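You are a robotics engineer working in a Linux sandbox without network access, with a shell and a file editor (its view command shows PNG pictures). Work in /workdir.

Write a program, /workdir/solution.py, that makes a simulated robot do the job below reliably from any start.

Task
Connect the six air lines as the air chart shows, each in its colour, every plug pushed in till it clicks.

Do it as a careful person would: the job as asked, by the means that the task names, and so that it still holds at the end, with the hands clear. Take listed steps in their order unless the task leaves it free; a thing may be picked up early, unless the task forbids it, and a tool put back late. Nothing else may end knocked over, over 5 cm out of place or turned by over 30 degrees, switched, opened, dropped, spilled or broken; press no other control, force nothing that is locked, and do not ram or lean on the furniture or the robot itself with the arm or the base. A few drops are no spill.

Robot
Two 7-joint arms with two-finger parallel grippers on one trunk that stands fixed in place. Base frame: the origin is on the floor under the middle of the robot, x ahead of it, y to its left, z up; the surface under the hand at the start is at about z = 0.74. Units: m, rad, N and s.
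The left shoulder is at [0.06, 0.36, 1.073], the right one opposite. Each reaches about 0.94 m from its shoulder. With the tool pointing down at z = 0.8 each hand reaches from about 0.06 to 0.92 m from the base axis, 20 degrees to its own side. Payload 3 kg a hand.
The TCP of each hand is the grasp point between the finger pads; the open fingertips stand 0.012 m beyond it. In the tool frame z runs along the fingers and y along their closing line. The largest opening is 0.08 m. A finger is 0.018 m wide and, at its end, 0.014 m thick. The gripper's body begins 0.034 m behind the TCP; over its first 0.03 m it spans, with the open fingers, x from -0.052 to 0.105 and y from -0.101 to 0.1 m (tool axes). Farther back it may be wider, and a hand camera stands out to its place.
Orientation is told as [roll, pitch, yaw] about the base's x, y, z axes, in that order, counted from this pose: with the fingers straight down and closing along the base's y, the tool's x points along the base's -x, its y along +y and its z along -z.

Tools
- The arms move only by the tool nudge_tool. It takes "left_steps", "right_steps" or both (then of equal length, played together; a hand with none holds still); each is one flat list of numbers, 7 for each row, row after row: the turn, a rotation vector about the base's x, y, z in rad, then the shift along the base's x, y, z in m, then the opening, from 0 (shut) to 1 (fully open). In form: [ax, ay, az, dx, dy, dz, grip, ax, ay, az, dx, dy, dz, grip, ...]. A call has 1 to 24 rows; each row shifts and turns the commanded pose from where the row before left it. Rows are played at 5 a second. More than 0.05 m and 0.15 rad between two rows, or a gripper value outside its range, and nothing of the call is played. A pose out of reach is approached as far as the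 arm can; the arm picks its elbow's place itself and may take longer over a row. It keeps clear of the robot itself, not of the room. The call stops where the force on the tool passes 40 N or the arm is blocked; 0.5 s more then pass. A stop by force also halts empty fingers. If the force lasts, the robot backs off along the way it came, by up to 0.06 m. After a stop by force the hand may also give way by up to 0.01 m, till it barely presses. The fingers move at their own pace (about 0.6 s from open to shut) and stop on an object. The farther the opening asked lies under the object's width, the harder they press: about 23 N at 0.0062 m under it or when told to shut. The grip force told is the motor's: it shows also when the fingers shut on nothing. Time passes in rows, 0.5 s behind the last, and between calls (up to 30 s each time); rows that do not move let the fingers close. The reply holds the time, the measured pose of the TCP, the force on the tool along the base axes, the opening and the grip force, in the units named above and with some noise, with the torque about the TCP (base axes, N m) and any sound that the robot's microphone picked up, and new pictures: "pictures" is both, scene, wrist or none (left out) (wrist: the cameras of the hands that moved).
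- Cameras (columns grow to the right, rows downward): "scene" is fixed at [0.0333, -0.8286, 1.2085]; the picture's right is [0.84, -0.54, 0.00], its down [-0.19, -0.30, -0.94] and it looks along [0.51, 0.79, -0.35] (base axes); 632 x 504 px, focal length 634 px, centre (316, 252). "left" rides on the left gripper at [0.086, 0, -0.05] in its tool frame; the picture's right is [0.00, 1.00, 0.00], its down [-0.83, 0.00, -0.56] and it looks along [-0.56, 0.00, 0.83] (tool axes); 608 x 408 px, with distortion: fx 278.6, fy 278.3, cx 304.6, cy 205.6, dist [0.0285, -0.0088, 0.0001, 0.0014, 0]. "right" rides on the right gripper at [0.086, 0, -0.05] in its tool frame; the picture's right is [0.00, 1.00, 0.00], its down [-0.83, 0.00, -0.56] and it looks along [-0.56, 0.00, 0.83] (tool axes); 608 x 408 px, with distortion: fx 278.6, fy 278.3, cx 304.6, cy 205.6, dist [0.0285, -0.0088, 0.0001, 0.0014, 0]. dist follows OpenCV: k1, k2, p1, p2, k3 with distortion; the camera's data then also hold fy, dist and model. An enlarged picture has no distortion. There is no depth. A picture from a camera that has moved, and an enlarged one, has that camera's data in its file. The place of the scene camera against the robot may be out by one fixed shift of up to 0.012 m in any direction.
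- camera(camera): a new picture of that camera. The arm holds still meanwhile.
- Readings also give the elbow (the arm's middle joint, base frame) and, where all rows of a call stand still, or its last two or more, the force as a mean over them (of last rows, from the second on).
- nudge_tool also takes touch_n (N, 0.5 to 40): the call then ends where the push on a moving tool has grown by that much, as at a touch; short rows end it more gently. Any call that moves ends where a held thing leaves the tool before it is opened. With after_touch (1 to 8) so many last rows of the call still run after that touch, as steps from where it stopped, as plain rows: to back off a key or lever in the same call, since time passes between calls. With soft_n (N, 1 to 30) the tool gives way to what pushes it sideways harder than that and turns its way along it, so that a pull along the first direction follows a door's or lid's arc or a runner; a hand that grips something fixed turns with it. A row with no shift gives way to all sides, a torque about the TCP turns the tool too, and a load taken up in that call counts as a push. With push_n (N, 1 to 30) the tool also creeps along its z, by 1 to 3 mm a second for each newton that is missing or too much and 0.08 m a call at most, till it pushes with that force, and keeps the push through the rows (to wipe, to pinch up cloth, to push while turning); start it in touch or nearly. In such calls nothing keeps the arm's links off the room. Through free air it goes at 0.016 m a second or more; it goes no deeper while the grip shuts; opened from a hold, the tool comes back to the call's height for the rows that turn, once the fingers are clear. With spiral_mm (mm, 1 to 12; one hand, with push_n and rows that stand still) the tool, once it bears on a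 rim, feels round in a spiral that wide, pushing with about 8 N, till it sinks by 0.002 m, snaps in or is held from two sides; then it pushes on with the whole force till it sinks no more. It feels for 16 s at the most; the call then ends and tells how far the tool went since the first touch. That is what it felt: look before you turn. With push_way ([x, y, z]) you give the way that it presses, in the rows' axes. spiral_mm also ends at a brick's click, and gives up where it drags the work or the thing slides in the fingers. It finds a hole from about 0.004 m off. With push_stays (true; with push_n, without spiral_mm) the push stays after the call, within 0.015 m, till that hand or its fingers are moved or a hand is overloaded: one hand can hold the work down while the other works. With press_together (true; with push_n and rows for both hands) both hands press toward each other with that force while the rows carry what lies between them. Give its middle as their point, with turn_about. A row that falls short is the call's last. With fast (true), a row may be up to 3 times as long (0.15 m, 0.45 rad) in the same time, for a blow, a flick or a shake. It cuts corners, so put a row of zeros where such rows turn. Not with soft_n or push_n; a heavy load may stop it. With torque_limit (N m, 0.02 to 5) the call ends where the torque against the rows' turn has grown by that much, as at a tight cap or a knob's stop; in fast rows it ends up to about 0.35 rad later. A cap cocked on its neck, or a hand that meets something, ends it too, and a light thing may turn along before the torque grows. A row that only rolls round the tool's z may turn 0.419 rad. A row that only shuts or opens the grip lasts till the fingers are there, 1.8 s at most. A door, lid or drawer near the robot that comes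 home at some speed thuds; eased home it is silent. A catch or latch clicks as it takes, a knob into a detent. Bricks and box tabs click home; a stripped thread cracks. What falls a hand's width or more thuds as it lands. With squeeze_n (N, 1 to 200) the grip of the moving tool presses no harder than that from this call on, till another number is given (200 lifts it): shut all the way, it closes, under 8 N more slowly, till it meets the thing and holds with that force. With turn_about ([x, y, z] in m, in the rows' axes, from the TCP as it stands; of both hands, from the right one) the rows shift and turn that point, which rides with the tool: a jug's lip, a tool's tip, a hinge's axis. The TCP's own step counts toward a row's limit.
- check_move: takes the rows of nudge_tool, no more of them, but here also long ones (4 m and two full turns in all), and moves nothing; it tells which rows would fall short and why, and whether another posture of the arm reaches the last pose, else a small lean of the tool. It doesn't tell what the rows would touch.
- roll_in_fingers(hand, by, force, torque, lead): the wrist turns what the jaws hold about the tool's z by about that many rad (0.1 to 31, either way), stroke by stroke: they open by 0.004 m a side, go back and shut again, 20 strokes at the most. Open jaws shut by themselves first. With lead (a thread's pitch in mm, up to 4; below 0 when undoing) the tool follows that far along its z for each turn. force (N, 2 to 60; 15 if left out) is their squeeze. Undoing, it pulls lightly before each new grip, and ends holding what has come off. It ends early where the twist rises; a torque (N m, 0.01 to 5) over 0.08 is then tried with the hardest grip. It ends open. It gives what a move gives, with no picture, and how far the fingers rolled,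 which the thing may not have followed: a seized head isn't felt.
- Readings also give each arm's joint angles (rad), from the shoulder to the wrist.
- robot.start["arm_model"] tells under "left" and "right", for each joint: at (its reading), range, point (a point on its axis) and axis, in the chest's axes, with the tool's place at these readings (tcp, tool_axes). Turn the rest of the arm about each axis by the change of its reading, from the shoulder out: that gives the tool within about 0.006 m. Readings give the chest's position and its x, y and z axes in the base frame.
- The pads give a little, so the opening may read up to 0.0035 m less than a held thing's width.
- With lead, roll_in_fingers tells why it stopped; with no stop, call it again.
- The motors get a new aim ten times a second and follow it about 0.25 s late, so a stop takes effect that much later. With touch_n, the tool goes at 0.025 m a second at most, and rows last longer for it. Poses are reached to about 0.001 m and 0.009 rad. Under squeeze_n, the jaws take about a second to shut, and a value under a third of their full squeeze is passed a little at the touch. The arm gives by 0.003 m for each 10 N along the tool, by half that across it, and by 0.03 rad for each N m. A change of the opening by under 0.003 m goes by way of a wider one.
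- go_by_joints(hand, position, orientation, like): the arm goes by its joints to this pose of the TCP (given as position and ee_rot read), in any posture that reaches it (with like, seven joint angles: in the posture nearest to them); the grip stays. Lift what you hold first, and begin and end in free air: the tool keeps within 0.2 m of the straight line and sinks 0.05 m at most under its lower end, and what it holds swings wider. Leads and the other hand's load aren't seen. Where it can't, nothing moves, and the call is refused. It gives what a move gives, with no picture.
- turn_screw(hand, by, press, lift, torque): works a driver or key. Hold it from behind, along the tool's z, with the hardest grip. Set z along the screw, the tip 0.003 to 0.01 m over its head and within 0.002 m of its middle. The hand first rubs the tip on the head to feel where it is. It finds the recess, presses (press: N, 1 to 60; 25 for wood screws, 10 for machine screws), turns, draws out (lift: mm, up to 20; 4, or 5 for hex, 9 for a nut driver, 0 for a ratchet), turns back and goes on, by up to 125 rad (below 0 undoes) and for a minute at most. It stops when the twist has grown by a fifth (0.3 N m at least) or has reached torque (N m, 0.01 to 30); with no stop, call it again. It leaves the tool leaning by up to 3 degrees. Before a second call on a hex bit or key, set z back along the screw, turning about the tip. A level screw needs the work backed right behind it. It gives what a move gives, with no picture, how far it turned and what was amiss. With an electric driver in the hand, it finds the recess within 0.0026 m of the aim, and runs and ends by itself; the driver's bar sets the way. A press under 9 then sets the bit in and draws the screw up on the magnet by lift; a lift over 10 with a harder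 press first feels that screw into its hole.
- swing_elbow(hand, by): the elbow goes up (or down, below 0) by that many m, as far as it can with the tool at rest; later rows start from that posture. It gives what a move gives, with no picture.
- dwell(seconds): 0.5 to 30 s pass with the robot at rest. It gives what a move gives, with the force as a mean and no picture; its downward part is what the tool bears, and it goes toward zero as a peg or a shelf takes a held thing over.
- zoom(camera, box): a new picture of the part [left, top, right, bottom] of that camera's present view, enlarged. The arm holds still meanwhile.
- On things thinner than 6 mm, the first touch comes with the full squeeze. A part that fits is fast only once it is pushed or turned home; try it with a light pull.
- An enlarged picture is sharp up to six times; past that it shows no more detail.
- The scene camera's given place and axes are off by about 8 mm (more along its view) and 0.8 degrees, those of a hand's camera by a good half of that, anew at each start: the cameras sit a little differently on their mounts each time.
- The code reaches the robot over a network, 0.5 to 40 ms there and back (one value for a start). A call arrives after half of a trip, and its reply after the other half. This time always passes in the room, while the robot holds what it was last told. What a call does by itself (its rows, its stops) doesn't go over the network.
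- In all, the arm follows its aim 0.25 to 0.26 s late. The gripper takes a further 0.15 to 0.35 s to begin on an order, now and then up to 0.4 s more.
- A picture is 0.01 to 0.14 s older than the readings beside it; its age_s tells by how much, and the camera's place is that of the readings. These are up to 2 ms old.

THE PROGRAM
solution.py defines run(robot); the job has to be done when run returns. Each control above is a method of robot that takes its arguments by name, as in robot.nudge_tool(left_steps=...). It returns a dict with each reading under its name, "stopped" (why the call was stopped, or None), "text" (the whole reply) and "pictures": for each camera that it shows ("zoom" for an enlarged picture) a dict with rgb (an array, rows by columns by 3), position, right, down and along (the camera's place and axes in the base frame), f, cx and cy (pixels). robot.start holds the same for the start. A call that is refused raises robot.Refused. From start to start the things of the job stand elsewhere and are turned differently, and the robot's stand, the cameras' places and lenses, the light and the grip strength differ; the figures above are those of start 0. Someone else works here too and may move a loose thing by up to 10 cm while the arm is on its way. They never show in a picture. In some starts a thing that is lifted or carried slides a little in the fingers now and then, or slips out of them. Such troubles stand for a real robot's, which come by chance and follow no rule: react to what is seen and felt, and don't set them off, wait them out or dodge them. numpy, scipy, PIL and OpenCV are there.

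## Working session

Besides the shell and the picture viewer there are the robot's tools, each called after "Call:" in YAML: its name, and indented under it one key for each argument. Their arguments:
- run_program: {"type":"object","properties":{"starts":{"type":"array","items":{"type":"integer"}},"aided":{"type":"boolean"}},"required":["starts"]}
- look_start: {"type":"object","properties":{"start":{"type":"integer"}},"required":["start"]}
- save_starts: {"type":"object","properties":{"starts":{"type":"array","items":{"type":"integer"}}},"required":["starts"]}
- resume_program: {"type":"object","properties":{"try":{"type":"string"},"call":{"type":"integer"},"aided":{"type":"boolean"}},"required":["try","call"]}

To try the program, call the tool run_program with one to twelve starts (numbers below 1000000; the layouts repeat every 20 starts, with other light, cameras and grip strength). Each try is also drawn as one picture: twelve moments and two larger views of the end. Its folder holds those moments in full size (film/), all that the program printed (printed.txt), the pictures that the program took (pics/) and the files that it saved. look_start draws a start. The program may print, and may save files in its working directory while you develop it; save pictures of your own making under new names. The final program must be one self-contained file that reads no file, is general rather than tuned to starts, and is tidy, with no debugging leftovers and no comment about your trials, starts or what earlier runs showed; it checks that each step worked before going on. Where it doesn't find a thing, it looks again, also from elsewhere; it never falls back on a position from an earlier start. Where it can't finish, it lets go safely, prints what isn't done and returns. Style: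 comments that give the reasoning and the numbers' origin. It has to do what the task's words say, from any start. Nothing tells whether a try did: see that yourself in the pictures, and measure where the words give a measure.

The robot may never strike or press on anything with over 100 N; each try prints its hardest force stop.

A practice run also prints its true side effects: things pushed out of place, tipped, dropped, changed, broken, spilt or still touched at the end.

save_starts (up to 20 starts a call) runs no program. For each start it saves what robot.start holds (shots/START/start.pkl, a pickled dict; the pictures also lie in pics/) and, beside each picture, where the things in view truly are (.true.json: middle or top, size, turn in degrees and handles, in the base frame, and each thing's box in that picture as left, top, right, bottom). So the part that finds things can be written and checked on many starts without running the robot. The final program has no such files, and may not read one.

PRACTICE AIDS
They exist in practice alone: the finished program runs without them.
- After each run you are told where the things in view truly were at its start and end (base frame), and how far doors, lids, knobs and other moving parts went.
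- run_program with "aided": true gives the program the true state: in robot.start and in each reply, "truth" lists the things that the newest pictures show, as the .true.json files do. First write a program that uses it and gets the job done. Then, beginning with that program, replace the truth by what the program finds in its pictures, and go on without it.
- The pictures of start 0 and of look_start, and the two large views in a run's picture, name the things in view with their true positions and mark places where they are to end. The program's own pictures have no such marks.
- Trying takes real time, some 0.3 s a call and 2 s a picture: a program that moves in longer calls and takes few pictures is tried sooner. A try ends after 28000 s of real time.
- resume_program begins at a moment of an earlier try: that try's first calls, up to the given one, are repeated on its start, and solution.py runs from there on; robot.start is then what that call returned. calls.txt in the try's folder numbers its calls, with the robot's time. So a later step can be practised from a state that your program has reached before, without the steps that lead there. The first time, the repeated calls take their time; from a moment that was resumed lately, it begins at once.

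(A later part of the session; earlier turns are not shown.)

Call:
run_program:
  starts: [64,65,67,76]

```text
start 64: the program ran to its end; ended at 1352 s after 497 calls; force stops 0; side effects: none; picture: runs/027_start64/film.png
truly, at the start (base frame, m): blue air line middle [0.392, 0.096, 0.743]; blue air plug middle [0.479, 0.147, 0.747], turned -86.0 degrees; blue air plug middle [0.484, 0.057, 0.747], turned -86.0 degrees; red air line middle [0.538, 0.354, 0.744]; red air plug middle [0.636, 0.373, 0.747], turned -106.0 degrees; red air plug middle [0.612, 0.287, 0.747], turned -106.0 degrees; green air line middle [0.522, 0.129, 0.75]; green air plug middle [0.618, 0.154, 0.747], turned -102.0 degrees; green air plug middle [0.599, 0.066, 0.747], turned -102.0 degrees; red air line middle [0.505, -0.162, 0.751]; red air plug middle [0.576, -0.222, 0.748], turned -158.0 degrees; red air plug middle [0.516, -0.259, 0.747], turned -148.0 degrees; green air line middle [0.417, -0.371, 0.744]; green air plug middle [0.513, -0.341, 0.747], turned -100.0 degrees; green air plug middle [0.498, -0.43, 0.747], turned -100.0 degrees; yellow air line middle [0.492, -0.13, 0.744]
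truly, at the end (base frame, m): blue air line middle [0.553, 0.26, 0.768]; blue air plug middle [0.642, 0.3, 0.776], turned -90.0 degrees; blue air plug middle [0.642, 0.219, 0.776], turned -90.0 degrees; red air line middle [0.554, 0.133, 0.767]; red air plug middle [0.642, 0.185, 0.776], turned -90.0 degrees; red air plug middle [0.642, 0.079, 0.775], turned -90.0 degrees; green air line middle [0.555, 0.093, 0.774]; green air plug middle [0.642, 0.151, 0.776], turned -90.0 degrees; green air plug middle [0.642, 0.035, 0.776], turned -90.0 degrees; red air line middle [0.558, -0.21, 0.767]; red air plug middle [0.642, -0.135, 0.776], turned -89.0 degrees; red air plug middle [0.641, -0.285, 0.775], turned -90.0 degrees; green air line middle [0.552, -0.215, 0.771]; green air plug middle [0.642, -0.179, 0.776], turned -90.0 degrees; green air plug middle [0.642, -0.251, 0.776], turned -90.0 degrees; yellow air line middle [0.553, -0.359, 0.769]
Trying again: injected.
Trying again: injected.
Trying again: injected.
Trying again: injected.
Trying again: injected.
Trying again: injected.
All six lines are connected.

start 65: the program ran to its end; ended at 1263 s after 473 calls; force stops 0; side effects: none; picture: runs/027_start65/film.png
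truly, at the start (base frame, m): blue air line middle [0.318, 0.028, 0.744]; blue air plug middle [0.401, 0.084, 0.747], turned -83.0 degrees; blue air plug middle [0.412, -0.006, 0.747], turned -83.0 degrees; red air line middle [0.406, 0.384, 0.744]; red air plug middle [0.506, 0.378, 0.747], turned -120.0 degrees; red air plug middle [0.461, 0.3, 0.747], turned -120.0 degrees; green air line middle [0.396, 0.186, 0.744]; green air plug middle [0.479, 0.242, 0.747], turned -83.0 degrees; green air plug middle [0.49, 0.152, 0.747], turned -83.0 degrees; red air line middle [0.365, -0.222, 0.744]; red air plug middle [0.452, -0.174, 0.747], turned -88.0 degrees; red air plug middle [0.455, -0.264, 0.747], turned -88.0 degrees; green air line middle [0.413, -0.494, 0.744]; green air plug middle [0.492, -0.432, 0.747], turned -79.0 degrees; green air plug middle [0.509, -0.521, 0.747], turned -79.0 degrees; yellow air line middle [0.434, -0.115, 0.744]
truly, at the end (base frame, m): blue air line middle [0.453, 0.21, 0.769]; blue air plug middle [0.542, 0.25, 0.776], turned -90.0 degrees; blue air plug middle [0.542, 0.169, 0.776], turned -89.0 degrees; red air line middle [0.454, 0.082, 0.768]; red air plug middle [0.542, 0.135, 0.776], turned -90.0 degrees; red air plug middle [0.542, 0.029, 0.776], turned -90.0 degrees; green air line middle [0.454, 0.043, 0.77]; green air plug middle [0.542, 0.101, 0.776], turned -89.0 degrees; green air plug middle [0.542, -0.015, 0.776], turned -90.0 degrees; red air line middle [0.457, -0.26, 0.768]; red air plug middle [0.542, -0.185, 0.776], turned -89.0 degrees; red air plug middle [0.542, -0.335, 0.776], turned -91.0 degrees; green air line middle [0.455, -0.26, 0.776]; green air plug middle [0.542, -0.229, 0.776], turned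 -91.0 degrees; green air plug middle [0.542, -0.302, 0.776], turned -89.0 degrees; yellow air line middle [0.453, -0.409, 0.769]
Trying again: injected.
Trying again: injected.
Trying again: injected.
Trying again: injected.
Trying again: injected.
Trying again: injected.
All six lines are connected.

start 67: the program ran to its end; ended at 1218 s after 459 calls; force stops 0; side effects: none; picture: runs/027_start67/film.png
truly, at the start (base frame, m): blue air line middle [0.432, 0.138, 0.744]; blue air plug middle [0.526, 0.17, 0.747], turned -98.0 degrees; blue air plug middle [0.514, 0.081, 0.747], turned -98.0 degrees; red air line middle [0.593, 0.538, 0.744]; red air plug middle [0.691, 0.553, 0.747], turned -108.0 degrees; red air plug middle [0.664, 0.467, 0.747], turned -108.0 degrees; green air line middle [0.51, 0.258, 0.744]; green air plug middle [0.596, 0.309, 0.747], turned -86.0 degrees; green air plug middle [0.602, 0.219, 0.747], turned -86.0 degrees; red air line middle [0.464, -0.094, 0.744]; red air plug middle [0.535, -0.025, 0.747], turned -73.0 degrees; red air plug middle [0.562, -0.111, 0.747], turned -72.0 degrees; green air line middle [0.392, -0.229, 0.741]; green air plug middle [0.491, -0.236, 0.747], turned -121.0 degrees; green air plug middle [0.445, -0.313, 0.747], turned -120.0 degrees; yellow air line middle [0.53, 0.108, 0.748]
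truly, at the end (base frame, m): blue air line middle [0.553, 0.36, 0.769]; blue air plug middle [0.642, 0.4, 0.776], turned -90.0 degrees; blue air plug middle [0.642, 0.319, 0.776], turned -90.0 degrees; red air line middle [0.554, 0.233, 0.766]; red air plug middle [0.642, 0.285, 0.776], turned -90.0 degrees; red air plug middle [0.642, 0.179, 0.776], turned -90.0 degrees; green air line middle [0.554, 0.193, 0.77]; green air plug middle [0.642, 0.251, 0.776], turned -90.0 degrees; green air plug middle [0.642, 0.135, 0.776], turned -90.0 degrees; red air line middle [0.558, -0.11, 0.768]; red air plug middle [0.642, -0.035, 0.776], turned -89.0 degrees; red air plug middle [0.642, -0.185, 0.776], turned -91.0 degrees; green air line middle [0.553, -0.114, 0.773]; green air plug middle [0.642, -0.079, 0.776], turned -91.0 degrees; green air plug middle [0.642, -0.151, 0.776], turned -90.0 degrees; yellow air line middle [0.553, -0.26, 0.776]
Trying again: injected.
Trying again: injected.
Trying again: injected.
Trying again: injected.
Trying again: injected.
Trying again: injected.
All six lines are connected.

start 76: the program ran to its end; ended at 1689 s after 557 calls; force stops 0; side effects: none; picture: runs/027_start76/film.png
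truly, at the start (base frame, m): blue air line middle [0.251, 0.19, 0.744]; blue air plug middle [0.349, 0.206, 0.748], turned -108.0 degrees; blue air plug middle [0.322, 0.119, 0.747], turned -109.0 degrees; red air line middle [0.321, 0.312, 0.744]; red air plug middle [0.389, 0.385, 0.747], turned -70.0 degrees; red air plug middle [0.42, 0.3, 0.747], turned -70.0 degrees; green air line middle [0.368, 0.2, 0.744]; green air plug middle [0.467, 0.217, 0.747], turned -107.0 degrees; green air plug middle [0.44, 0.131, 0.747], turned -107.0 degrees; red air line middle [0.284, -0.157, 0.744]; red air plug middle [0.363, -0.095, 0.747], turned -78.0 degrees; red air plug middle [0.381, -0.183, 0.747], turned -78.0 degrees; green air line middle [0.357, -0.339, 0.744]; green air plug middle [0.457, -0.333, 0.747], turned -114.0 degrees; green air plug middle [0.42, -0.416, 0.747], turned -114.0 degrees; yellow air line middle [0.352, -0.053, 0.748]
truly, at the end (base frame, m): blue air line middle [0.403, 0.31, 0.769]; blue air plug middle [0.492, 0.35, 0.776], turned -90.0 degrees; blue air plug middle [0.492, 0.269, 0.776], turned -90.0 degrees; red air line middle [0.404, 0.182, 0.765]; red air plug middle [0.492, 0.235, 0.776], turned -90.0 degrees; red air plug middle [0.492, 0.129, 0.776], turned -90.0 degrees; green air line middle [0.405, 0.144, 0.768]; green air plug middle [0.492, 0.201, 0.776], turned -90.0 degrees; green air plug middle [0.492, 0.085, 0.776], turned -90.0 degrees; red air line middle [0.407, -0.16, 0.767]; red air plug middle [0.492, -0.086, 0.776], turned -88.0 degrees; red air plug middle [0.492, -0.235, 0.775], turned -91.0 degrees; green air line middle [0.402, -0.165, 0.77]; green air plug middle [0.492, -0.129, 0.776], turned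 -90.0 degrees; green air plug middle [0.492, -0.201, 0.776], turned -90.0 degrees; yellow air line middle [0.403, -0.314, 0.773]
Trying again: injected.
Trying again: injected.
Trying again: injected.
Trying again: injected.
Trying again: injected.
Trying again: injected.
All six lines are connected.
```

```bash
cd /workdir; ls; cat build.sh; wc -l src/*.py; ls runs | tail -8
```

```text
__pycache__
build.sh
core.py
dev
pics
runs
shots
solution.py
src
start0
v
#!/bin/bash
cd /workdir; cat src/[1-5]*.py > core.py
if [ "$1" = final ]; then python - <<'P'
open('solution.py','w').write(open('core.py').read().rstrip()+'\n')
P
else cat core.py src/9_dev.py > solution.py; echo "DEV.update($1)" >> solution.py; fi
python -m py_compile solution.py
   81 src/1_head.py
  440 src/2_view.py
  162 src/3_hand.py
  446 src/4_job.py
  149 src/9_dev.py
 1278 total
026_start60
026_start62
026_start66
026_start79
027_start64
027_start65
027_start67
027_start76
```

```bash
cd /workdir; cat src/1_head.py src/2_view.py
```

```text
"""Connect six air lines to the ports of a pneumatic test bench.

All geometry is in the bench frame: origin on the bench top under the middle of the row
of port mouths, x into the ports, y along the row to the robot's left, z up; m, rad, N.
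"""
from contextlib import suppress

import cv2
import numpy as np
from scipy import ndimage
from scipy.optimize import least_squares
from scipy.sparse import csr_matrix
from scipy.sparse.csgraph import dijkstra
from scipy.spatial.transform import Rotation

# ---- The equipment. Sizes are triangulated from hand-camera pictures of the parts; where
# ---- the equipment stands is measured anew on every run.
PORT_Y = {"REGULATOR OUT": .350, "P": .269, "1": .235, "2": .201,
          "VICE A CLAMP": .129, "VICE A OPEN": .085, "VICE B CLAMP": -.085, "VICE B OPEN": -.129,
          "3": -.201, "4": -.235, "5": -.269, "BLOWER IN": -.350}
PORT_Z = .0352
PORTS = np.array([[0, y, PORT_Z] for y in PORT_Y.values()])
BORE_R = .004
BLOCK_FACE, BLOCK_TOP, BLOCKS_END = .013, .070, .390
BENCH_FRONT, BENCH_SIDE = -.253, .600
BENCH_TOP = .74                      # in the base frame, from the robot's description

# The air chart, row by row: valve port, colour of the line, where it goes to.
CHART = [("P", "blue", "REGULATOR OUT"), ("1", "red", "VICE A CLAMP"), ("2", "green", "VICE A OPEN"),
         ("4", "red", "VICE B CLAMP"), ("3", "green", "VICE B OPEN"), ("5", "yellow", "BLOWER IN")]

# A plug along its axis, from its middle: boot, coloured sleeve, brass hexagon, brass nipple.
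BOOT_END, SLEEVE_END, HEX_END, NIPPLE_END, TIP = -.025, -.018, .007, .012, .025
HOSE_R, SLEEVE_R, NIPPLE_R = .003, .0065, .003
HOSE_LENGTH = .26

# A colour as (log R/G, log G/B) less that of the bench top, which cancels light and colour cast.
TINTS = {"red": (.70, -.05), "green": (-.62, .24), "blue": (-.48, -.58), "yellow": (.08, .70)}
BRASS = (.11, .42)

# ---- The hand. An upright hand is used throughout: tilted, its camera would sweep the hoses.
GRIP_AT = -.009         # the 18 mm fingers on the rear of the sleeve keep the hand off the solenoids
GRIP_DEPTH = .0065      # TCP over the plug's axis: the fingertips stop 1 mm over the bench
NOSE = TIP - GRIP_AT    # the plug's tip ahead of the TCP
SPARE = .0055           # between each open finger and what it is about to grip
OPEN = 2 * (SLEEVE_R + SPARE)
AJAR = .019             # lets go between ports 34 mm apart without touching the neighbours
NARROW = .004           # for looking about: open fingers would hide the bench beside the blocks
TRAVEL = .15            # the empty fingers clear the gauge and the blower's pipe, 0.13 high
CARRY = .26             # a line hangs 0.22 below the plug that it is held by
SHOULDER = {"left": np.array([.06, .36]), "right": np.array([.06, -.36])}
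REACH = .29, .76        # level distance from the shoulder; the upright hand's limits are 0.28 and 0.79
UPRIGHT = np.diag([-1., 1., -1.])
CAMERA_AT, CAMERA_AXIS = np.array([.086, 0, -.05]), np.array([-.562, 0, .827])


class Mishap(Exception):
    """A step did not work; the job takes a new look and goes on."""


class Stuck(Exception):
    """The job cannot go on."""


def heading(yaw):
    return np.array([np.cos(yaw), np.sin(yaw), 0.])


def turned(xy, yaw):
    c, s = np.cos(yaw), np.sin(yaw)
    return np.asarray(xy) @ np.array([[c, s], [-s, c]])


def unit(v):
    return v / np.maximum(np.linalg.norm(v, axis=-1, keepdims=True), 1e-9)


def grid(*axes):
    return np.stack(np.meshgrid(*axes, indexing="ij"), -1)


# ---------------------------------------------------------------- pictures

def chroma(rgb):
    log = np.log(np.asarray(rgb, np.float32) + 6)       # the 6 keeps grain in the dark colourless
    return np.stack([log[..., 0] - log[..., 1], log[..., 1] - log[..., 2]], -1)


class View:
    """A hand-camera picture, placed in the bench frame by its hand's calibration."""

    def __init__(self, picture, hand):
        self.hand, self.data = hand, picture
        self.rgb = np.asarray(picture["rgb"], np.float32)
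        self.grey = self.rgb.mean(2)
        u, _, v = np.linalg.svd(np.array([picture[k] for k in ("right", "down", "along")], float).T)
        self.axes = u @ v
        self.tints = {}

    def pose(self, calibration=None):
        """The camera's place and axes in the bench frame."""
        c = self.hand.calibration if calibration is None else calibration
        to_bench = Rotation.from_euler("z", -c[3]).as_matrix()
        place = np.asarray(self.data["position"]) + self.axes @ c[4:7]
        return to_bench @ (place - c[:3]), to_bench @ self.axes @ Rotation.from_rotvec(c[7:]).as_matrix()

    def project(self, points, calibration=None):
        place, axes = self.pose(calibration)
        p, d = (points - place) @ axes, self.data
        depth = np.maximum(p[..., 2], 1e-3)
        x, y = p[..., 0] / depth, p[..., 1] / depth
        k1, k2, p1, p2, _ = d.get("dist", np.zeros(5))
        r2 = np.minimum(x * x + y * y, 3)
        gain = 1 + k1 * r2 + k2 * r2 * r2
        x, y = (x * gain + 2 * p1 * x * y + p2 * (r2 + 2 * x * x),
                y * gain + 2 * p2 * x * y + p1 * (r2 + 2 * y * y))
        # cx and cy count from the picture's corner, array indices from the first pixel's middle.
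        return np.stack([d["cx"] - .5 + d["f"] * x, d["cy"] - .5 + d.get("fy", d["f"]) * y], -1)

    def sample(self, image, points, outside=0.):
        uv = self.project(points)
        return ndimage.map_coordinates(image, [uv[..., 1], uv[..., 0]], order=1, cval=outside)

    def colours(self, points):
        return np.stack([self.sample(self.rgb[..., k], points, np.nan) for k in range(3)], -1)

    def tint(self, name):
        """How much each pixel has that colour, 0 to 1. Brass counts as a pale yellow."""
        if name not in self.tints:
            want = np.array(BRASS if name == "brass" else TINTS[name], np.float32)
            c = chroma(cv2.GaussianBlur(self.rgb, (0, 0), .6)) - self.hand.bench_tint
            along = c @ unit(want)
            cosine = along / np.maximum(np.linalg.norm(c, axis=2), 1e-6)
            self.tints[name] = (np.clip((along / np.linalg.norm(want) - .25) / .4, 0, 1)
                                * np.clip((cosine - .75) / .12, 0, 1)).astype(np.float32)
        return self.tints[name]


# ---------------------------------------------------------------- finding the ports

def find_row(views):
    """Rough place (x, y, yaw) of the port row, from the two black vices on the light bench."""
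    side = np.array([1, -1, 1])
    front = grid([BLOCK_FACE], np.linspace(.07, .145, 6), [.012, .055]).reshape(-1, 3)
    top = grid([.02, .035], np.linspace(.07, .145, 4), [BLOCK_TOP]).reshape(-1, 3)
    light = np.array([[-.012, .075, 0], [-.012, .11, 0], [-.012, .145, 0], [.03, .01, 0], [.02, .195, .066],
                      [.02, .235, .066], [.02, .275, .066], [.02, .33, .066], [.02, .37, .066]])
    dark, light = np.vstack([front, top, front * side, top * side]), np.vstack([light, light * side])
    places = grid(np.arange(.40, .85, .005), np.arange(-.3, .3, .005), [0.]).reshape(-1, 1, 3)
    darkness = [np.clip(2.2 - 4 * v.grey / np.median(v.grey), 0, 1) for v in views]
    for d in darkness:      # the shut fingers, with their black pads, fill the picture's lower middle
        height, width = d.shape
        d[int(.63 * height):, int(.41 * width):int(.59 * width)] = np.nan

    def mean_darkness(points):
        seen = np.array([v.sample(d, places + points, np.nan) for v, d in zip(views, darkness)])
        count = np.isfinite(seen).sum(0)
        return np.where(count > 0, np.nansum(seen, 0) / np.maximum(count, 1), .4).mean(1)

    best = (-1,)
    for yaw in np.arange(-.3, .301, .025):
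        turn = Rotation.from_euler("z", yaw)
        score = mean_darkness(turn.apply(dark)) - mean_darkness(turn.apply(light))
        best = max(best, (score.max(), *places[score.argmax(), 0, :2], yaw))
    return best[1:] if best[0] > .45 else None


def find_bores(view):
    """Pixel of each port's bore that the view shows, by port number.

    Seen on the plane of the mouths a port is a dark disc in a light ring. The whole row is
    matched first, which tells the ports apart, and then each disc's edge is fitted.
    """
    step, half = .0005, 14
    ys, zs = np.arange(-.40, .40, step), PORT_Z + np.arange(-.04, .04, step)
    plane = grid([0.], ys, zs)[0]
    flat = view.sample(view.grey, plane, np.nan)
    radius = np.linalg.norm(grid(*[np.arange(-half, half + 1) * step] * 2), axis=2)
    disc = np.clip((radius - BORE_R) / .0008 + .5, 0, 1).astype(np.float32)
    match = cv2.matchTemplate(np.nan_to_num(flat), disc, cv2.TM_CCOEFF_NORMED,
                              mask=(radius < .0072).astype(np.float32))
    match = np.pad(np.nan_to_num(match, posinf=0, neginf=0), half)
    match[ndimage.maximum_filter(np.isnan(flat), 2 * half + 1)] = 0
    near = ndimage.maximum_filter(np.clip(match - .6, 0, None), 11)
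    rows = np.round((PORTS[:, 1] - ys[0]) / step).astype(int)
    votes = ndimage.gaussian_filter(sum(near[r - 44:r + 45] for r in rows), 2)
    shift, column = np.unravel_index(votes.argmax(), votes.shape)
    angles, radii = np.arange(32) * np.pi / 16, np.arange(.002, .006, .0001)
    spokes = np.stack([0 * angles, np.cos(angles), np.sin(angles)], 1)
    circle = np.c_[spokes[:, 1:], np.ones(32)]
    found = {}
    for port, row in enumerate(rows + shift - 44):
        corner = np.array([row - 10, max(column - 10, 0)])
        window = match[corner[0]:row + 11, corner[1]:column + 11]
        if window.max() < .75:
            continue
        centre = plane[tuple(corner + np.unravel_index(window.argmax(), window.shape))].copy()
        for _ in range(2):
            profiles = view.sample(view.grey, centre + spokes[:, None] * radii[:, None])
            rise = np.clip(ndimage.gaussian_filter1d(profiles, 2, axis=1, order=1), 0, None) ** 2
            edge = rise @ radii / (rise.sum(1) + 1e-9)
            fit = np.linalg.lstsq(circle, edge, rcond=None)[0]
            centre[1:] += fit[:2]
        if np.std(circle @ fit - edge) < .0002:
            found[port] = view.project(centre)
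    return found


def calibrate(hand, views):
    """Fit the bench's place and the camera's true seat on the hand to the bores in many views.

    The seat is off by several mm, a bore forgives 1 mm. The first two views face the row
    squarely; they come first, as a rough place cannot make them mistake one port for the next.
    Returns whether the fit holds.
    """
    def bores_shown(calibration):
        hand.calibration = calibration
        return sum(len(find_bores(v)) for v in views[:2])

    guesses = [hand.calibration + np.r_[x, np.zeros(9)] for x in (0, -.012, .012, -.024, .024)]
    hand.calibration = rough = max(guesses, key=bores_shown)
    leeway = np.array([.2, .2, .05, 1.] + [.05] * 6)        # a miss of 1 pixel weighs as much as these
    for some in (views[:2], views[:2], views, views):
        sightings = [(v, b) for v in some for b in [find_bores(v)] if len(b) >= 2]
        if not sightings:
            return False
        stiffness = 1 if some is views else np.r_[[5] * 4, [50] * 6]    # two views don't show the seat

        def misses(c):
            pixels = [(v.project(PORTS[list(b)], c) - list(b.values())).ravel() for v, b in sightings]
            return np.concatenate(pixels + [(c - rough) / leeway * stiffness])

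        fit = least_squares(misses, hand.calibration, loss="soft_l1", x_scale=.01)
        fit = least_squares(misses, fit.x, loss="cauchy", f_scale=.3, x_scale=.01)
        hand.calibration = fit.x
    return len(sightings) >= 5 and np.mean(np.abs(fit.fun[:-10]) < .6) > .8 and np.abs(fit.x[4:7]).max() < .025


# ---------------------------------------------------------------- finding plugs and lines

def plug_marks():
    """What a picture should show on and beside a plug.

    Columns: place along the axis, offset toward the camera, offset sideways, whether brass
    (else the line's colour) is looked for, whether it should be there, weight.
    """
    marks = []

    def on(first, last, radius, angles, brass, there, weight):
        points = [(s, radius * np.cos(a), radius * np.sin(a))
                  for s in np.arange(first, last, .002) for a in np.radians(angles)]
        marks.extend((*p, brass, there, weight / len(points)) for p in points)

    def beside(first, last, offsets, brass, weight):
        points = [(s, 0, sign * t) for s in np.arange(first, last, .002) for t in offsets for sign in (1, -1)]
        marks.extend((*p, brass, 0, weight / len(points)) for p in points)

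    on(SLEEVE_END + .001, HEX_END, SLEEVE_R, (-66, -45, 0, 45, 66), 0, 1, .30)
    on(BOOT_END - .008, SLEEVE_END, HOSE_R, (0,), 0, 1, .08)
    on(HEX_END + .001, NIPPLE_END, SLEEVE_R, (-45, -15, 15, 45), 1, 1, .14)
    on(TIP - .007, TIP - .001, NIPPLE_R, (-25, 25), 1, 1, .10)
    beside(SLEEVE_END + .001, HEX_END, (.0072, .0085), 0, .14)
    beside(BOOT_END - .002, SLEEVE_END - .001, (.0058,), 0, .09)
    beside(NIPPLE_END + .005, TIP, (.0055,), 1, .09)
    beside(TIP + .002, TIP + .008, (.001,), 1, .06)
    return np.array(marks)


PLUG_MARKS = plug_marks()
HOSE_MARKS = np.array([(s, 0, t, 0, abs(t) < HOSE_R, 1)
                       for s in np.linspace(-.008, .008, 5) for t in (-.0042, -.002, 0, .002, .0042)])


def shape_misses(view, colour, poses, marks=PLUG_MARKS):
    """Weighted differences between a view and a plug, or what else the marks describe, at poses (x, y, z, yaw, rise)."""
    poses = np.atleast_2d(poses)
    yaw, rise = poses[:, 3], poses[:, 4]
    axis = np.stack([np.cos(yaw) * np.cos(rise), np.sin(yaw) * np.cos(rise), np.sin(rise)], 1)
    across = unit(np.cross(axis, view.pose()[0] - poses[:, :3]))
    points = poses[:, None, :3] + marks[:, :3] @ np.stack([axis, np.cross(across, axis), across], 1)
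    brass = marks[:, 3] > 0
    seen = np.empty(points.shape[:2])
    seen[:, brass] = view.sample(view.tint("brass"), points[:, brass])
    seen[:, ~brass] = view.sample(view.tint(colour), points[:, ~brass])
    return (seen - marks[:, 4]) * np.sqrt(marks[:, 5] / marks[:, 5].sum())


class Plug:
    def __init__(self, colour, pose, misfit=0., port=None):
        self.colour, self.misfit, self.port = colour, misfit, port
        self.centre, self.yaw, self.rise = np.array(pose[:3]), pose[3], pose[4]
        self.axis = heading(self.yaw) * np.cos(self.rise) + [0, 0, np.sin(self.rise)]
        self.pose = np.array(pose)

    def at(self, s):
        return self.centre + s * self.axis


def find_plugs(view, colour, low, high):
    """The plugs of that colour lying between two corners, best first, taken to lie flat."""
    places = grid(np.arange(low[0], high[0], .003), np.arange(low[1], high[1], .003), [SLEEVE_R]).reshape(-1, 3)
    places = places[view.sample(view.tint(colour), places) > .5]
    if not len(places):
        return []
    poses = np.array([(*p, yaw, 0) for p in places for yaw in np.radians(np.arange(-180, 180, 12))])
    misfit = np.concatenate([(shape_misses(view, colour, part, PLUG_MARKS[::2]) ** 2).sum(1)
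                             for part in np.array_split(poses, len(poses) // 4000 + 1)])
    plugs = []
    while misfit.min() < .30 and len(plugs) < 12:
        pose = poses[misfit.argmin()]
        misfit[np.linalg.norm(poses[:, :2] - pose[:2], axis=1) < .011] = 1
        fit = least_squares(lambda d: shape_misses(view, colour, pose + [d[0] - 1, d[1] - 1, 0, 30 * (d[2] - 1), 0])[0],
                            np.ones(3), diff_step=2e-4, x_scale=.002, max_nfev=15)
        d = fit.x - 1
        plugs.append(Plug(colour, pose + [d[0], d[1], 0, 30 * d[2], 0], 2 * fit.cost))
    kept = []
    for plug in sorted(plugs, key=lambda p: p.misfit):
        if plug.misfit < .22 and all(np.linalg.norm(plug.centre - k.centre) > .012 for k in kept):
            kept.append(plug)
    return kept


class Grip:
    """A place to hold a line by: a plug's sleeve, or the hose so far back from there.

    end is the pose (x, y, yaw) of the sleeve at the line's nearer end.
    """

    def __init__(self, colour, point, yaw, end, plug=None, back=0.):
        self.colour, self.point, self.yaw, self.end, self.plug, self.back = colour, point, yaw, end, plug, back
        self.radius, self.spare = (SLEEVE_R, SPARE) if plug else (HOSE_R, .0035)


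def sleeve_of(plug):
    return Grip(plug.colour, plug.at(GRIP_AT), plug.yaw, np.r_[plug.at(GRIP_AT)[:2], plug.yaw], plug)


def locate_sleeve(views, grip):
    """The grip on a plug, with the plug's full pose, from two close views; None if it isn't there."""
    guess, colour, rays, yaws = grip.plug, grip.colour, [], []
    for view in views:
        found = [p for p in find_plugs(view, colour, guess.centre[:2] - .05, guess.centre[:2] + .05)
                 if np.cos(p.yaw - guess.yaw) > .7]
        if not found:
            return None
        plug = min(found, key=lambda p: np.linalg.norm(p.centre - guess.centre))
        rays.append((view.pose()[0], unit(plug.centre - view.pose()[0])))
        yaws.append(plug.yaw)
    across = [np.eye(3) - np.outer(d, d) for _, d in rays]
    centre = np.linalg.solve(sum(across), sum(a @ place for a, (place, _) in zip(across, rays)))
    start, scale = np.array([*centre, yaws[-1], 0]), np.array([1, 1, 1, 30, 30])
    fit = least_squares(lambda d: np.concatenate([shape_misses(v, colour, start + scale * (d - 1))[0] for v in views]),
                        np.ones(5), diff_step=1e-4, x_scale=.002, max_nfev=30)
    plug = Plug(colour, start + scale * (fit.x - 1), 2 * fit.cost / len(views))
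    return sleeve_of(plug) if plug.misfit < .2 and 0 < plug.centre[2] < .05 else None


def locate_hose(views, guess):
    """A grip on a hose from two close views along it; None if it isn't there.

    A hose that is draped over a connected one may be as high as the ports, and slant.
    """
    poses = grid([0.], np.arange(-.015, .0151, .001), np.arange(HOSE_R, .046, .001),
                 guess.yaw + np.linspace(-.3, .3, 5), np.linspace(-.6, .6, 5)).reshape(-1, 5)
    poses[:, :2] = guess.point[:2] + turned(poses[:, :2], guess.yaw)
    misfit = np.mean([(shape_misses(view, guess.colour, poses, HOSE_MARKS) ** 2).sum(1) for view in views], 0)
    pose = poses[misfit.argmin()]
    return Grip(guess.colour, pose[:3], pose[3], guess.end, back=guess.back) if misfit.min() < .15 else None


class Line:
    """An air line: its plugs (the left one first, if both show), its course, what lies on it.

    The hose runs from the first of the given plugs to the second, or as far as it shows.
    """

    def __init__(self, plugs, hose, bodies):
        self.colour, self.course = plugs[0].colour, np.vstack([hose, *bodies])
        self.plugs = sorted(plugs, key=lambda p: self.side(p.centre, p.yaw))
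        self.loose = all(p.port is None for p in plugs)
        self.under = []
        self.grips = [sleeve_of(p) for p in self.plugs if p.port is None]
        hose = ndimage.gaussian_filter1d(hose, 3, axis=0, mode="nearest")
        for way, plug in zip((hose, hose[::-1]), plugs + [None]):
            along = np.r_[0, np.cumsum(np.linalg.norm(np.diff(way, axis=0), axis=1))]
            if along[-1] < .16 or plug and plug.port:
                continue

            def pose_at(d):
                ahead, here, behind = way[np.searchsorted(along, [d - .012, d, d + .012])]
                return np.r_[here, np.arctan2(*(ahead - behind)[::-1])]

            # The U's legs are straight for 0.08; a line that is in a port may be held up to its bend.
            for d in np.arange(.015, .081 if self.loose else .131, .005):
                x, y, yaw = pose_at(d)
                self.grips.append(Grip(self.colour, np.array([x, y, HOSE_R]), yaw,
                                       sleeve_of(plug).end if plug else pose_at(.012), back=d + GRIP_AT - BOOT_END))

    def side(self, point, yaw):
        """+1 if the rest of the line lies to the left of that point and heading, else -1."""
        return 1 if turned(self.course.mean(0) - point[:2], -yaw)[1] > 0 else -1


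def off_the_blocks(xy, limit):
    """Whether a place is before the blocks (x under the limit), beside them, or in the gap between the vices.

    Elsewhere colours mean nothing: the blocks carry brass and the chart has all four.
    """
    x, y = xy[..., 0], np.abs(xy[..., 1])
    return (x < limit) | (y > BLOCKS_END + limit) | ((y < .045) & (x < .06))


class Scene:
    """The bench from above, put together from one view of each hand."""
    LOW, HIGH, CELL = np.array([-.34, -.66]), np.array([.20, .66]), .0015

    def __init__(self, views, filled):
        self.views = views
        cells = grid(*(np.arange(a, b, self.CELL) for a, b in zip(self.LOW, self.HIGH)), [HOSE_R])[:, :, 0]
        self.xy = cells[..., :2]
        left = self.xy[..., 1] > 0
        bench = off_the_blocks(self.xy, .012)
        self.maps = {c: bench * np.where(left, *(v.sample(v.tint(c), cells) for v in views)) for c in TINTS}
        self.filled = {port: colour for port, colour in filled.items() if self.shows_plug(port, colour)}
        self.lines = []
        for colour in TINTS:
            plugs = [Plug(colour, (-NIPPLE_END, PORT_Y[port], PORT_Z, 0, 0), port=port)
                     for port, c in self.filled.items() if c == colour] + self.loose_plugs(colour)
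            self.lines += self.join(plugs[:2 * sum(row[1] == colour for row in CHART)])
        for line in self.lines:
            line.under = [other for other in self.lines if self.covers(other, line)]
        self.plugs_shown = sum(plug.misfit < .15 for line in self.lines for plug in line.plugs)

    def cell(self, xy):
        index = np.round((np.asarray(xy) - self.LOW) / self.CELL).astype(int)
        return tuple(np.moveaxis(np.clip(index, 0, np.array(self.xy.shape[:2]) - 1), -1, 0))

    def view_of(self, y):
        return self.views[0 if y > 0 else 1]

    def shown_at(self, point, height=HOSE_R):
        """Where the line of sight through a point is at that height: by default, on the map."""
        eye = self.view_of(point[1]).pose()[0]
        return (eye + (point - eye) * (height - eye[2]) / (point[2] - eye[2]))[:2]

    def shows_plug(self, port, colour):
        """Whether a sleeve of that colour stands out of the port; a hose may cross over it."""
        view, sleeve = self.view_of(PORT_Y[port]), np.arange(SLEEVE_END, HEX_END, .002) - NIPPLE_END
        return view.sample(view.tint(colour), grid(sleeve, PORT_Y[port] + np.array([-.003, .003]), [PORT_Z])).mean() > .25

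    def loose_plugs(self, colour):
        found = (find_plugs(self.views[0], colour, (self.LOW[0], -.03), self.HIGH)
                 + find_plugs(self.views[1], colour, self.LOW, (self.HIGH[0], .03)))
        plugs = []
        for plug in sorted(found, key=lambda p: p.misfit):
            x, y = plug.centre[:2]
            on_bench = x > BENCH_FRONT - .04 and abs(y) < BENCH_SIDE + .02 and off_the_blocks(plug.centre, 0)
            taken = [p.centre[:2] for p in plugs] + [self.shown_at(np.array([s, PORT_Y[port], PORT_Z]))
                                                     for port in self.filled for s in (-.005, -.02)]
            if on_bench and all(np.linalg.norm(plug.centre[:2] - t) > .012 for t in taken):
                plugs.append(plug)
        return plugs

    def join(self, plugs):
        """Pair plugs of one colour by the cheapest way along that colour, under others if need be."""
        if not plugs:
            return []
        own, any_colour = self.maps[plugs[0].colour], np.max(list(self.maps.values()), 0)
        usable = ndimage.binary_dilation(any_colour > .3, iterations=4)
        cost = np.where(own > .4, 2 - ndimage.gaussian_filter(own, 1.5), np.where(any_colour > .4, 12, 25))
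        number = np.full(own.shape, -1)
        number[usable] = np.arange(usable.sum())
        pairs = [(number, np.roll(number, step, (0, 1)), np.hypot(*step)) for step in ((1, 0), (0, 1), (1, 1), (1, -1))]
        edges = np.concatenate([np.c_[a[ok], b[ok], cost[ok] * length * self.CELL]
                                for a, b, length in pairs for ok in [(a >= 0) & (b >= 0)]])
        graph = csr_matrix((edges[:, 2], edges[:, :2].T.astype(int)), shape=[usable.sum()] * 2)
        places = self.xy[usable]
        ends = [np.linalg.norm(places - self.shown_at(p.at(BOOT_END)), axis=1).argmin() for p in plugs]
        far, before = dijkstra(graph, directed=False, indices=ends, return_predecessors=True)
        lines, free = [], set(range(len(plugs)))

        def add(indices, last):
            """Enter the line, unless its plugs are just plug-like spots on a line already known."""
            own_plugs = [plugs[k] for k in indices]
            if any(all(np.linalg.norm(line.course - p.at(s)[:2], axis=1).min() < .006 for s in (0, SLEEVE_END))
                   for p in own_plugs if p.port is None for line in lines):
                return
            way = [last]
            while way[-1] != ends[indices[0]]:
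                way.append(before[indices[0], way[-1]])
            free.difference_update(indices)
            lines.append(Line(own_plugs, places[way[::-1]], [self.body(p) for p in own_plugs]))

        links = [(far[i, ends[j]] + 2 * (plugs[i].misfit + plugs[j].misfit), i, j) for i in free for j in free if i < j]
        for _, i, j in sorted(links):
            # A hose is 0.26 m long, and costs about 1.3 per m where it is in plain view.
            if i in free and j in free and .15 < far[i, ends[j]] < 1.2:
                add([i, j], ends[j])
        for i in sorted(free, key=lambda k: plugs[k].misfit):       # their mates are hidden
            hose = np.r_[ends[i], np.flatnonzero((far[i] < .6) & (own[usable] > .7))]
            add([i], hose[far[i, hose].argmax()])
        return lines

    def body(self, plug):
        return np.array([self.shown_at(plug.at(s)) for s in np.arange(BOOT_END, TIP, self.CELL)])

    def covers(self, upper, lower):
        """Whether one line lies across another: where they meet, its colour is the one seen."""
        if upper.colour == lower.colour:
            return False
        gaps = np.linalg.norm(lower.course[:, None] - upper.course, axis=2).min(1)
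        meet = self.cell(lower.course[gaps < .004])
        if not len(meet[0]):
            return False
        brass = np.zeros(len(meet[0]), bool)
        if upper.colour == "yellow":            # the lower line's own brass is no sign of a cover
            for plug in lower.plugs:
                brass |= np.linalg.norm(self.xy[meet] - plug.at(.016)[:2], axis=1) < .012
        return np.sum((self.maps[upper.colour][meet] > self.maps[lower.colour][meet] + .3) & ~brass) >= 2
```

```bash
cd /workdir; cat src/3_hand.py
```

```text
# ---------------------------------------------------------------- the hands

class Hand:
    """One arm. Poses are (x, y, z, roll, pitch, yaw) of the TCP in the bench frame."""

    def __init__(self, arms, side):
        self.arms, self.side = arms, side
        self.outward = 1 if side == "left" else -1
        # The bench frame (x, y, z, yaw) in the base frame, then the camera's shift and turn on its seat.
        self.calibration = np.r_[0, 0, BENCH_TOP, np.zeros(7)]
        self.bench_tint = np.zeros(2, np.float32)
        self.opening = OPEN
        self.home = self.reading("joint angles").tolist()

    def reading(self, name):
        return np.array(self.arms.readings[f"{self.side}_{name}"])

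    def wrapped(self, yaw):
        """The same yaw within the wrist's range, which is the wider for turns toward the other arm."""
        return (yaw + self.outward * .9 + np.pi) % (2 * np.pi) - np.pi - self.outward * .9

    @property
    def pose(self):
        c = self.calibration
        p, (roll, pitch, yaw) = self.reading("position") - c[:3], self.reading("ee_rot")
        return np.array([*turned(p[:2], -c[3]), p[2], roll, pitch, self.wrapped(yaw - c[3])])

    @property
    def holding(self):
        return self.opening == 0 and self.reading("width") > .0015

    def reaches(self, xy):
        """Within the arm's reach, and not so far across that the other arm is in the way."""
        xy = np.asarray(xy)[..., :2]
        away = np.linalg.norm(turned(xy, self.calibration[3]) + self.calibration[:2] - SHOULDER[self.side], axis=-1)
        return (REACH[0] < away) & (away < REACH[1]) & (xy[..., 1] * self.outward > -.2)

    def can_stand(self, xy, yaw):
        """Whether the hand can be upright down at the bench there."""
        return self.reaches(xy) & self.fits(xy, yaw)

    def fits(self, xy, yaw):
        """Clear of the blocks and within the wrist's range."""
        return clear_of_blocks(xy, yaw) & (-3.85 < self.wrapped(yaw) * self.outward < 1.68)

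    def yaw_for(self, grip, leeway=0.):
        """The hand's yaw for a grip: along it, or up to 24 degrees off, which the pads straighten out.

        The leeway is taken from the margin that the hand keeps to the blocks.
        """
        yaws = grip.yaw + np.radians(sorted(range(-24, 25, 3), key=abs))
        return next((yaw for yaw in yaws if self.fits(grip.point - [leeway, 0, 0], yaw)), None)

    def rows(self, poses, step):
        to_base = Rotation.from_euler("z", self.calibration[3])
        rows, here = [], self.pose
        for pose in poses:
            pose = np.array([*pose[:5], self.wrapped(pose[5])])
            count = int(max(1, np.ceil(np.linalg.norm(pose[:3] - here[:3]) / step),
                            np.ceil(np.abs(pose[3:] - here[3:]).sum() / min(.14, 4 * step))))
            way = np.linspace(here, pose, count + 1)
            turns = Rotation.from_euler("xyz", way[:, 3:])
            rows += np.c_[to_base.apply((turns[1:] * turns[:-1].inv()).as_rotvec()),
                          to_base.apply(np.diff(way[:, :3], axis=0)), [self.opening / .08] * count].tolist()
            here = pose
        return rows

    def still(self, count):
        return [[0.] * 6 + [self.opening / .08]] * count

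    def go(self, *poses, **options):
        return self.arms.move({self: poses}, **options)

    def view_from(self, *poses, **options):
        return self.arms.views_from({self: poses}, **options)[0]

    def grip(self, opening):
        self.opening = opening
        return self.arms.play({self: self.still(1)})

    def rise(self, height):
        """The pose straight above, no lower than that."""
        pose = self.pose
        pose[2] = max(pose[2], height)
        return pose

    def unwind(self):
        """Go up, and back to the posture that the arm began in, should it have wound itself into another."""
        self.go(self.rise(CARRY), within=np.inf)
        if np.abs(self.reading("joint angles") - self.home)[[2, 4]].max() > 1:      # upper arm's and forearm's roll
            place = self.calibration[:3] + [-.05, .35 * self.outward, .35]
            with suppress(self.arms.robot.Refused):
                self.arms.readings = self.arms.robot.go_by_joints(hand=self.side, position=place.tolist(),
                                                                  orientation=[0, 0, 0], like=self.home)


def upright(point, yaw=0., z=None):
    return np.array([point[0], point[1], point[2] if z is None else z, 0, 0, yaw])


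def aimed_at(target, distance, angles):
    """The hand's pose that has the target in the middle of its camera's picture."""
    axes = Rotation.from_euler("xyz", angles).as_matrix() @ UPRIGHT
    return np.r_[target - axes @ (CAMERA_AT + distance * CAMERA_AXIS), angles]


class Arms:
    def __init__(self, robot):
        self.robot, self.readings = robot, robot.start
        self.hands = [Hand(self, "left"), Hand(self, "right")]
        self.heard = ""

    def play(self, rows, **options):
        """Play each hand's rows, in as many calls as it takes; ends at a stop."""
        count = max(len(r) for r in rows.values())
        rows = {hand: r + hand.still(count - len(r)) for hand, r in rows.items()}
        pictures = options.pop("pictures", "none")
        # Fingers that are only now told to shut bear no force yet.
        loaded = [hand for hand in rows if hand.holding and hand.reading("gripper_force") > 5]
        for first in range(0, count, 24):
            steps = {f"{hand.side}_steps": np.ravel(r[first:first + 24]).tolist() for hand, r in rows.items()}
            try:
                self.readings = self.robot.nudge_tool(**steps, **options,
                                                      pictures=pictures if first + 24 >= count else "none")
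            except self.robot.Refused as refusal:
                raise Mishap(f"a move was refused: {refusal}")
            self.heard += f" {self.readings.get('heard', '')}"
            if not all(hand.holding for hand in loaded):
                raise Mishap("a line slipped out of the fingers")
            if self.readings["stopped"]:
                break
        return self.readings

    def move(self, paths, step=.04, settle=0, within=.02, **options):
        """Follow the poses, to within so much of the last. Only a move that feels its way (touch_n) may stop."""
        reply = self.play({hand: hand.rows(poses, step) + hand.still(settle) for hand, poses in paths.items()},
                          **options)
        if "touch_n" not in options:
            if reply["stopped"]:
                raise Mishap(f"a move was stopped: {reply['stopped']}")
            for hand, poses in paths.items():
                if np.linalg.norm(hand.pose[:3] - poses[-1][:3]) > within:
                    raise Mishap(f"the {hand.side} hand fell short")
        return reply

    def views_from(self, paths, **options):
        # A picture is up to 0.14 s older than the pose told with it, and a hand creeps for a second after a move.
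        pictures = self.move(paths, settle=5, pictures="wrist", **options)["pictures"]
        return [View(pictures[hand.side], hand) for hand in paths]


def clear_of_blocks(xy, yaw):
    """Whether an upright hand down at the bench there misses the blocks and the chart behind them.

    The outline is that of the gripper's body, the box on its front and the camera behind, plus 4 mm.
    """
    outline = np.vstack([grid([-.022, .022], np.linspace(-.105, .105, 15)).reshape(-1, 2),
                         grid(np.linspace(-.11, .056, 12), [-.022, 0, .022]).reshape(-1, 2)])
    points = np.asarray(xy)[..., None, :2] + turned(outline, yaw)
    return ~((points[..., 0] > BLOCK_FACE) & (np.abs(points[..., 1]) < BLOCKS_END)).any(-1)
```

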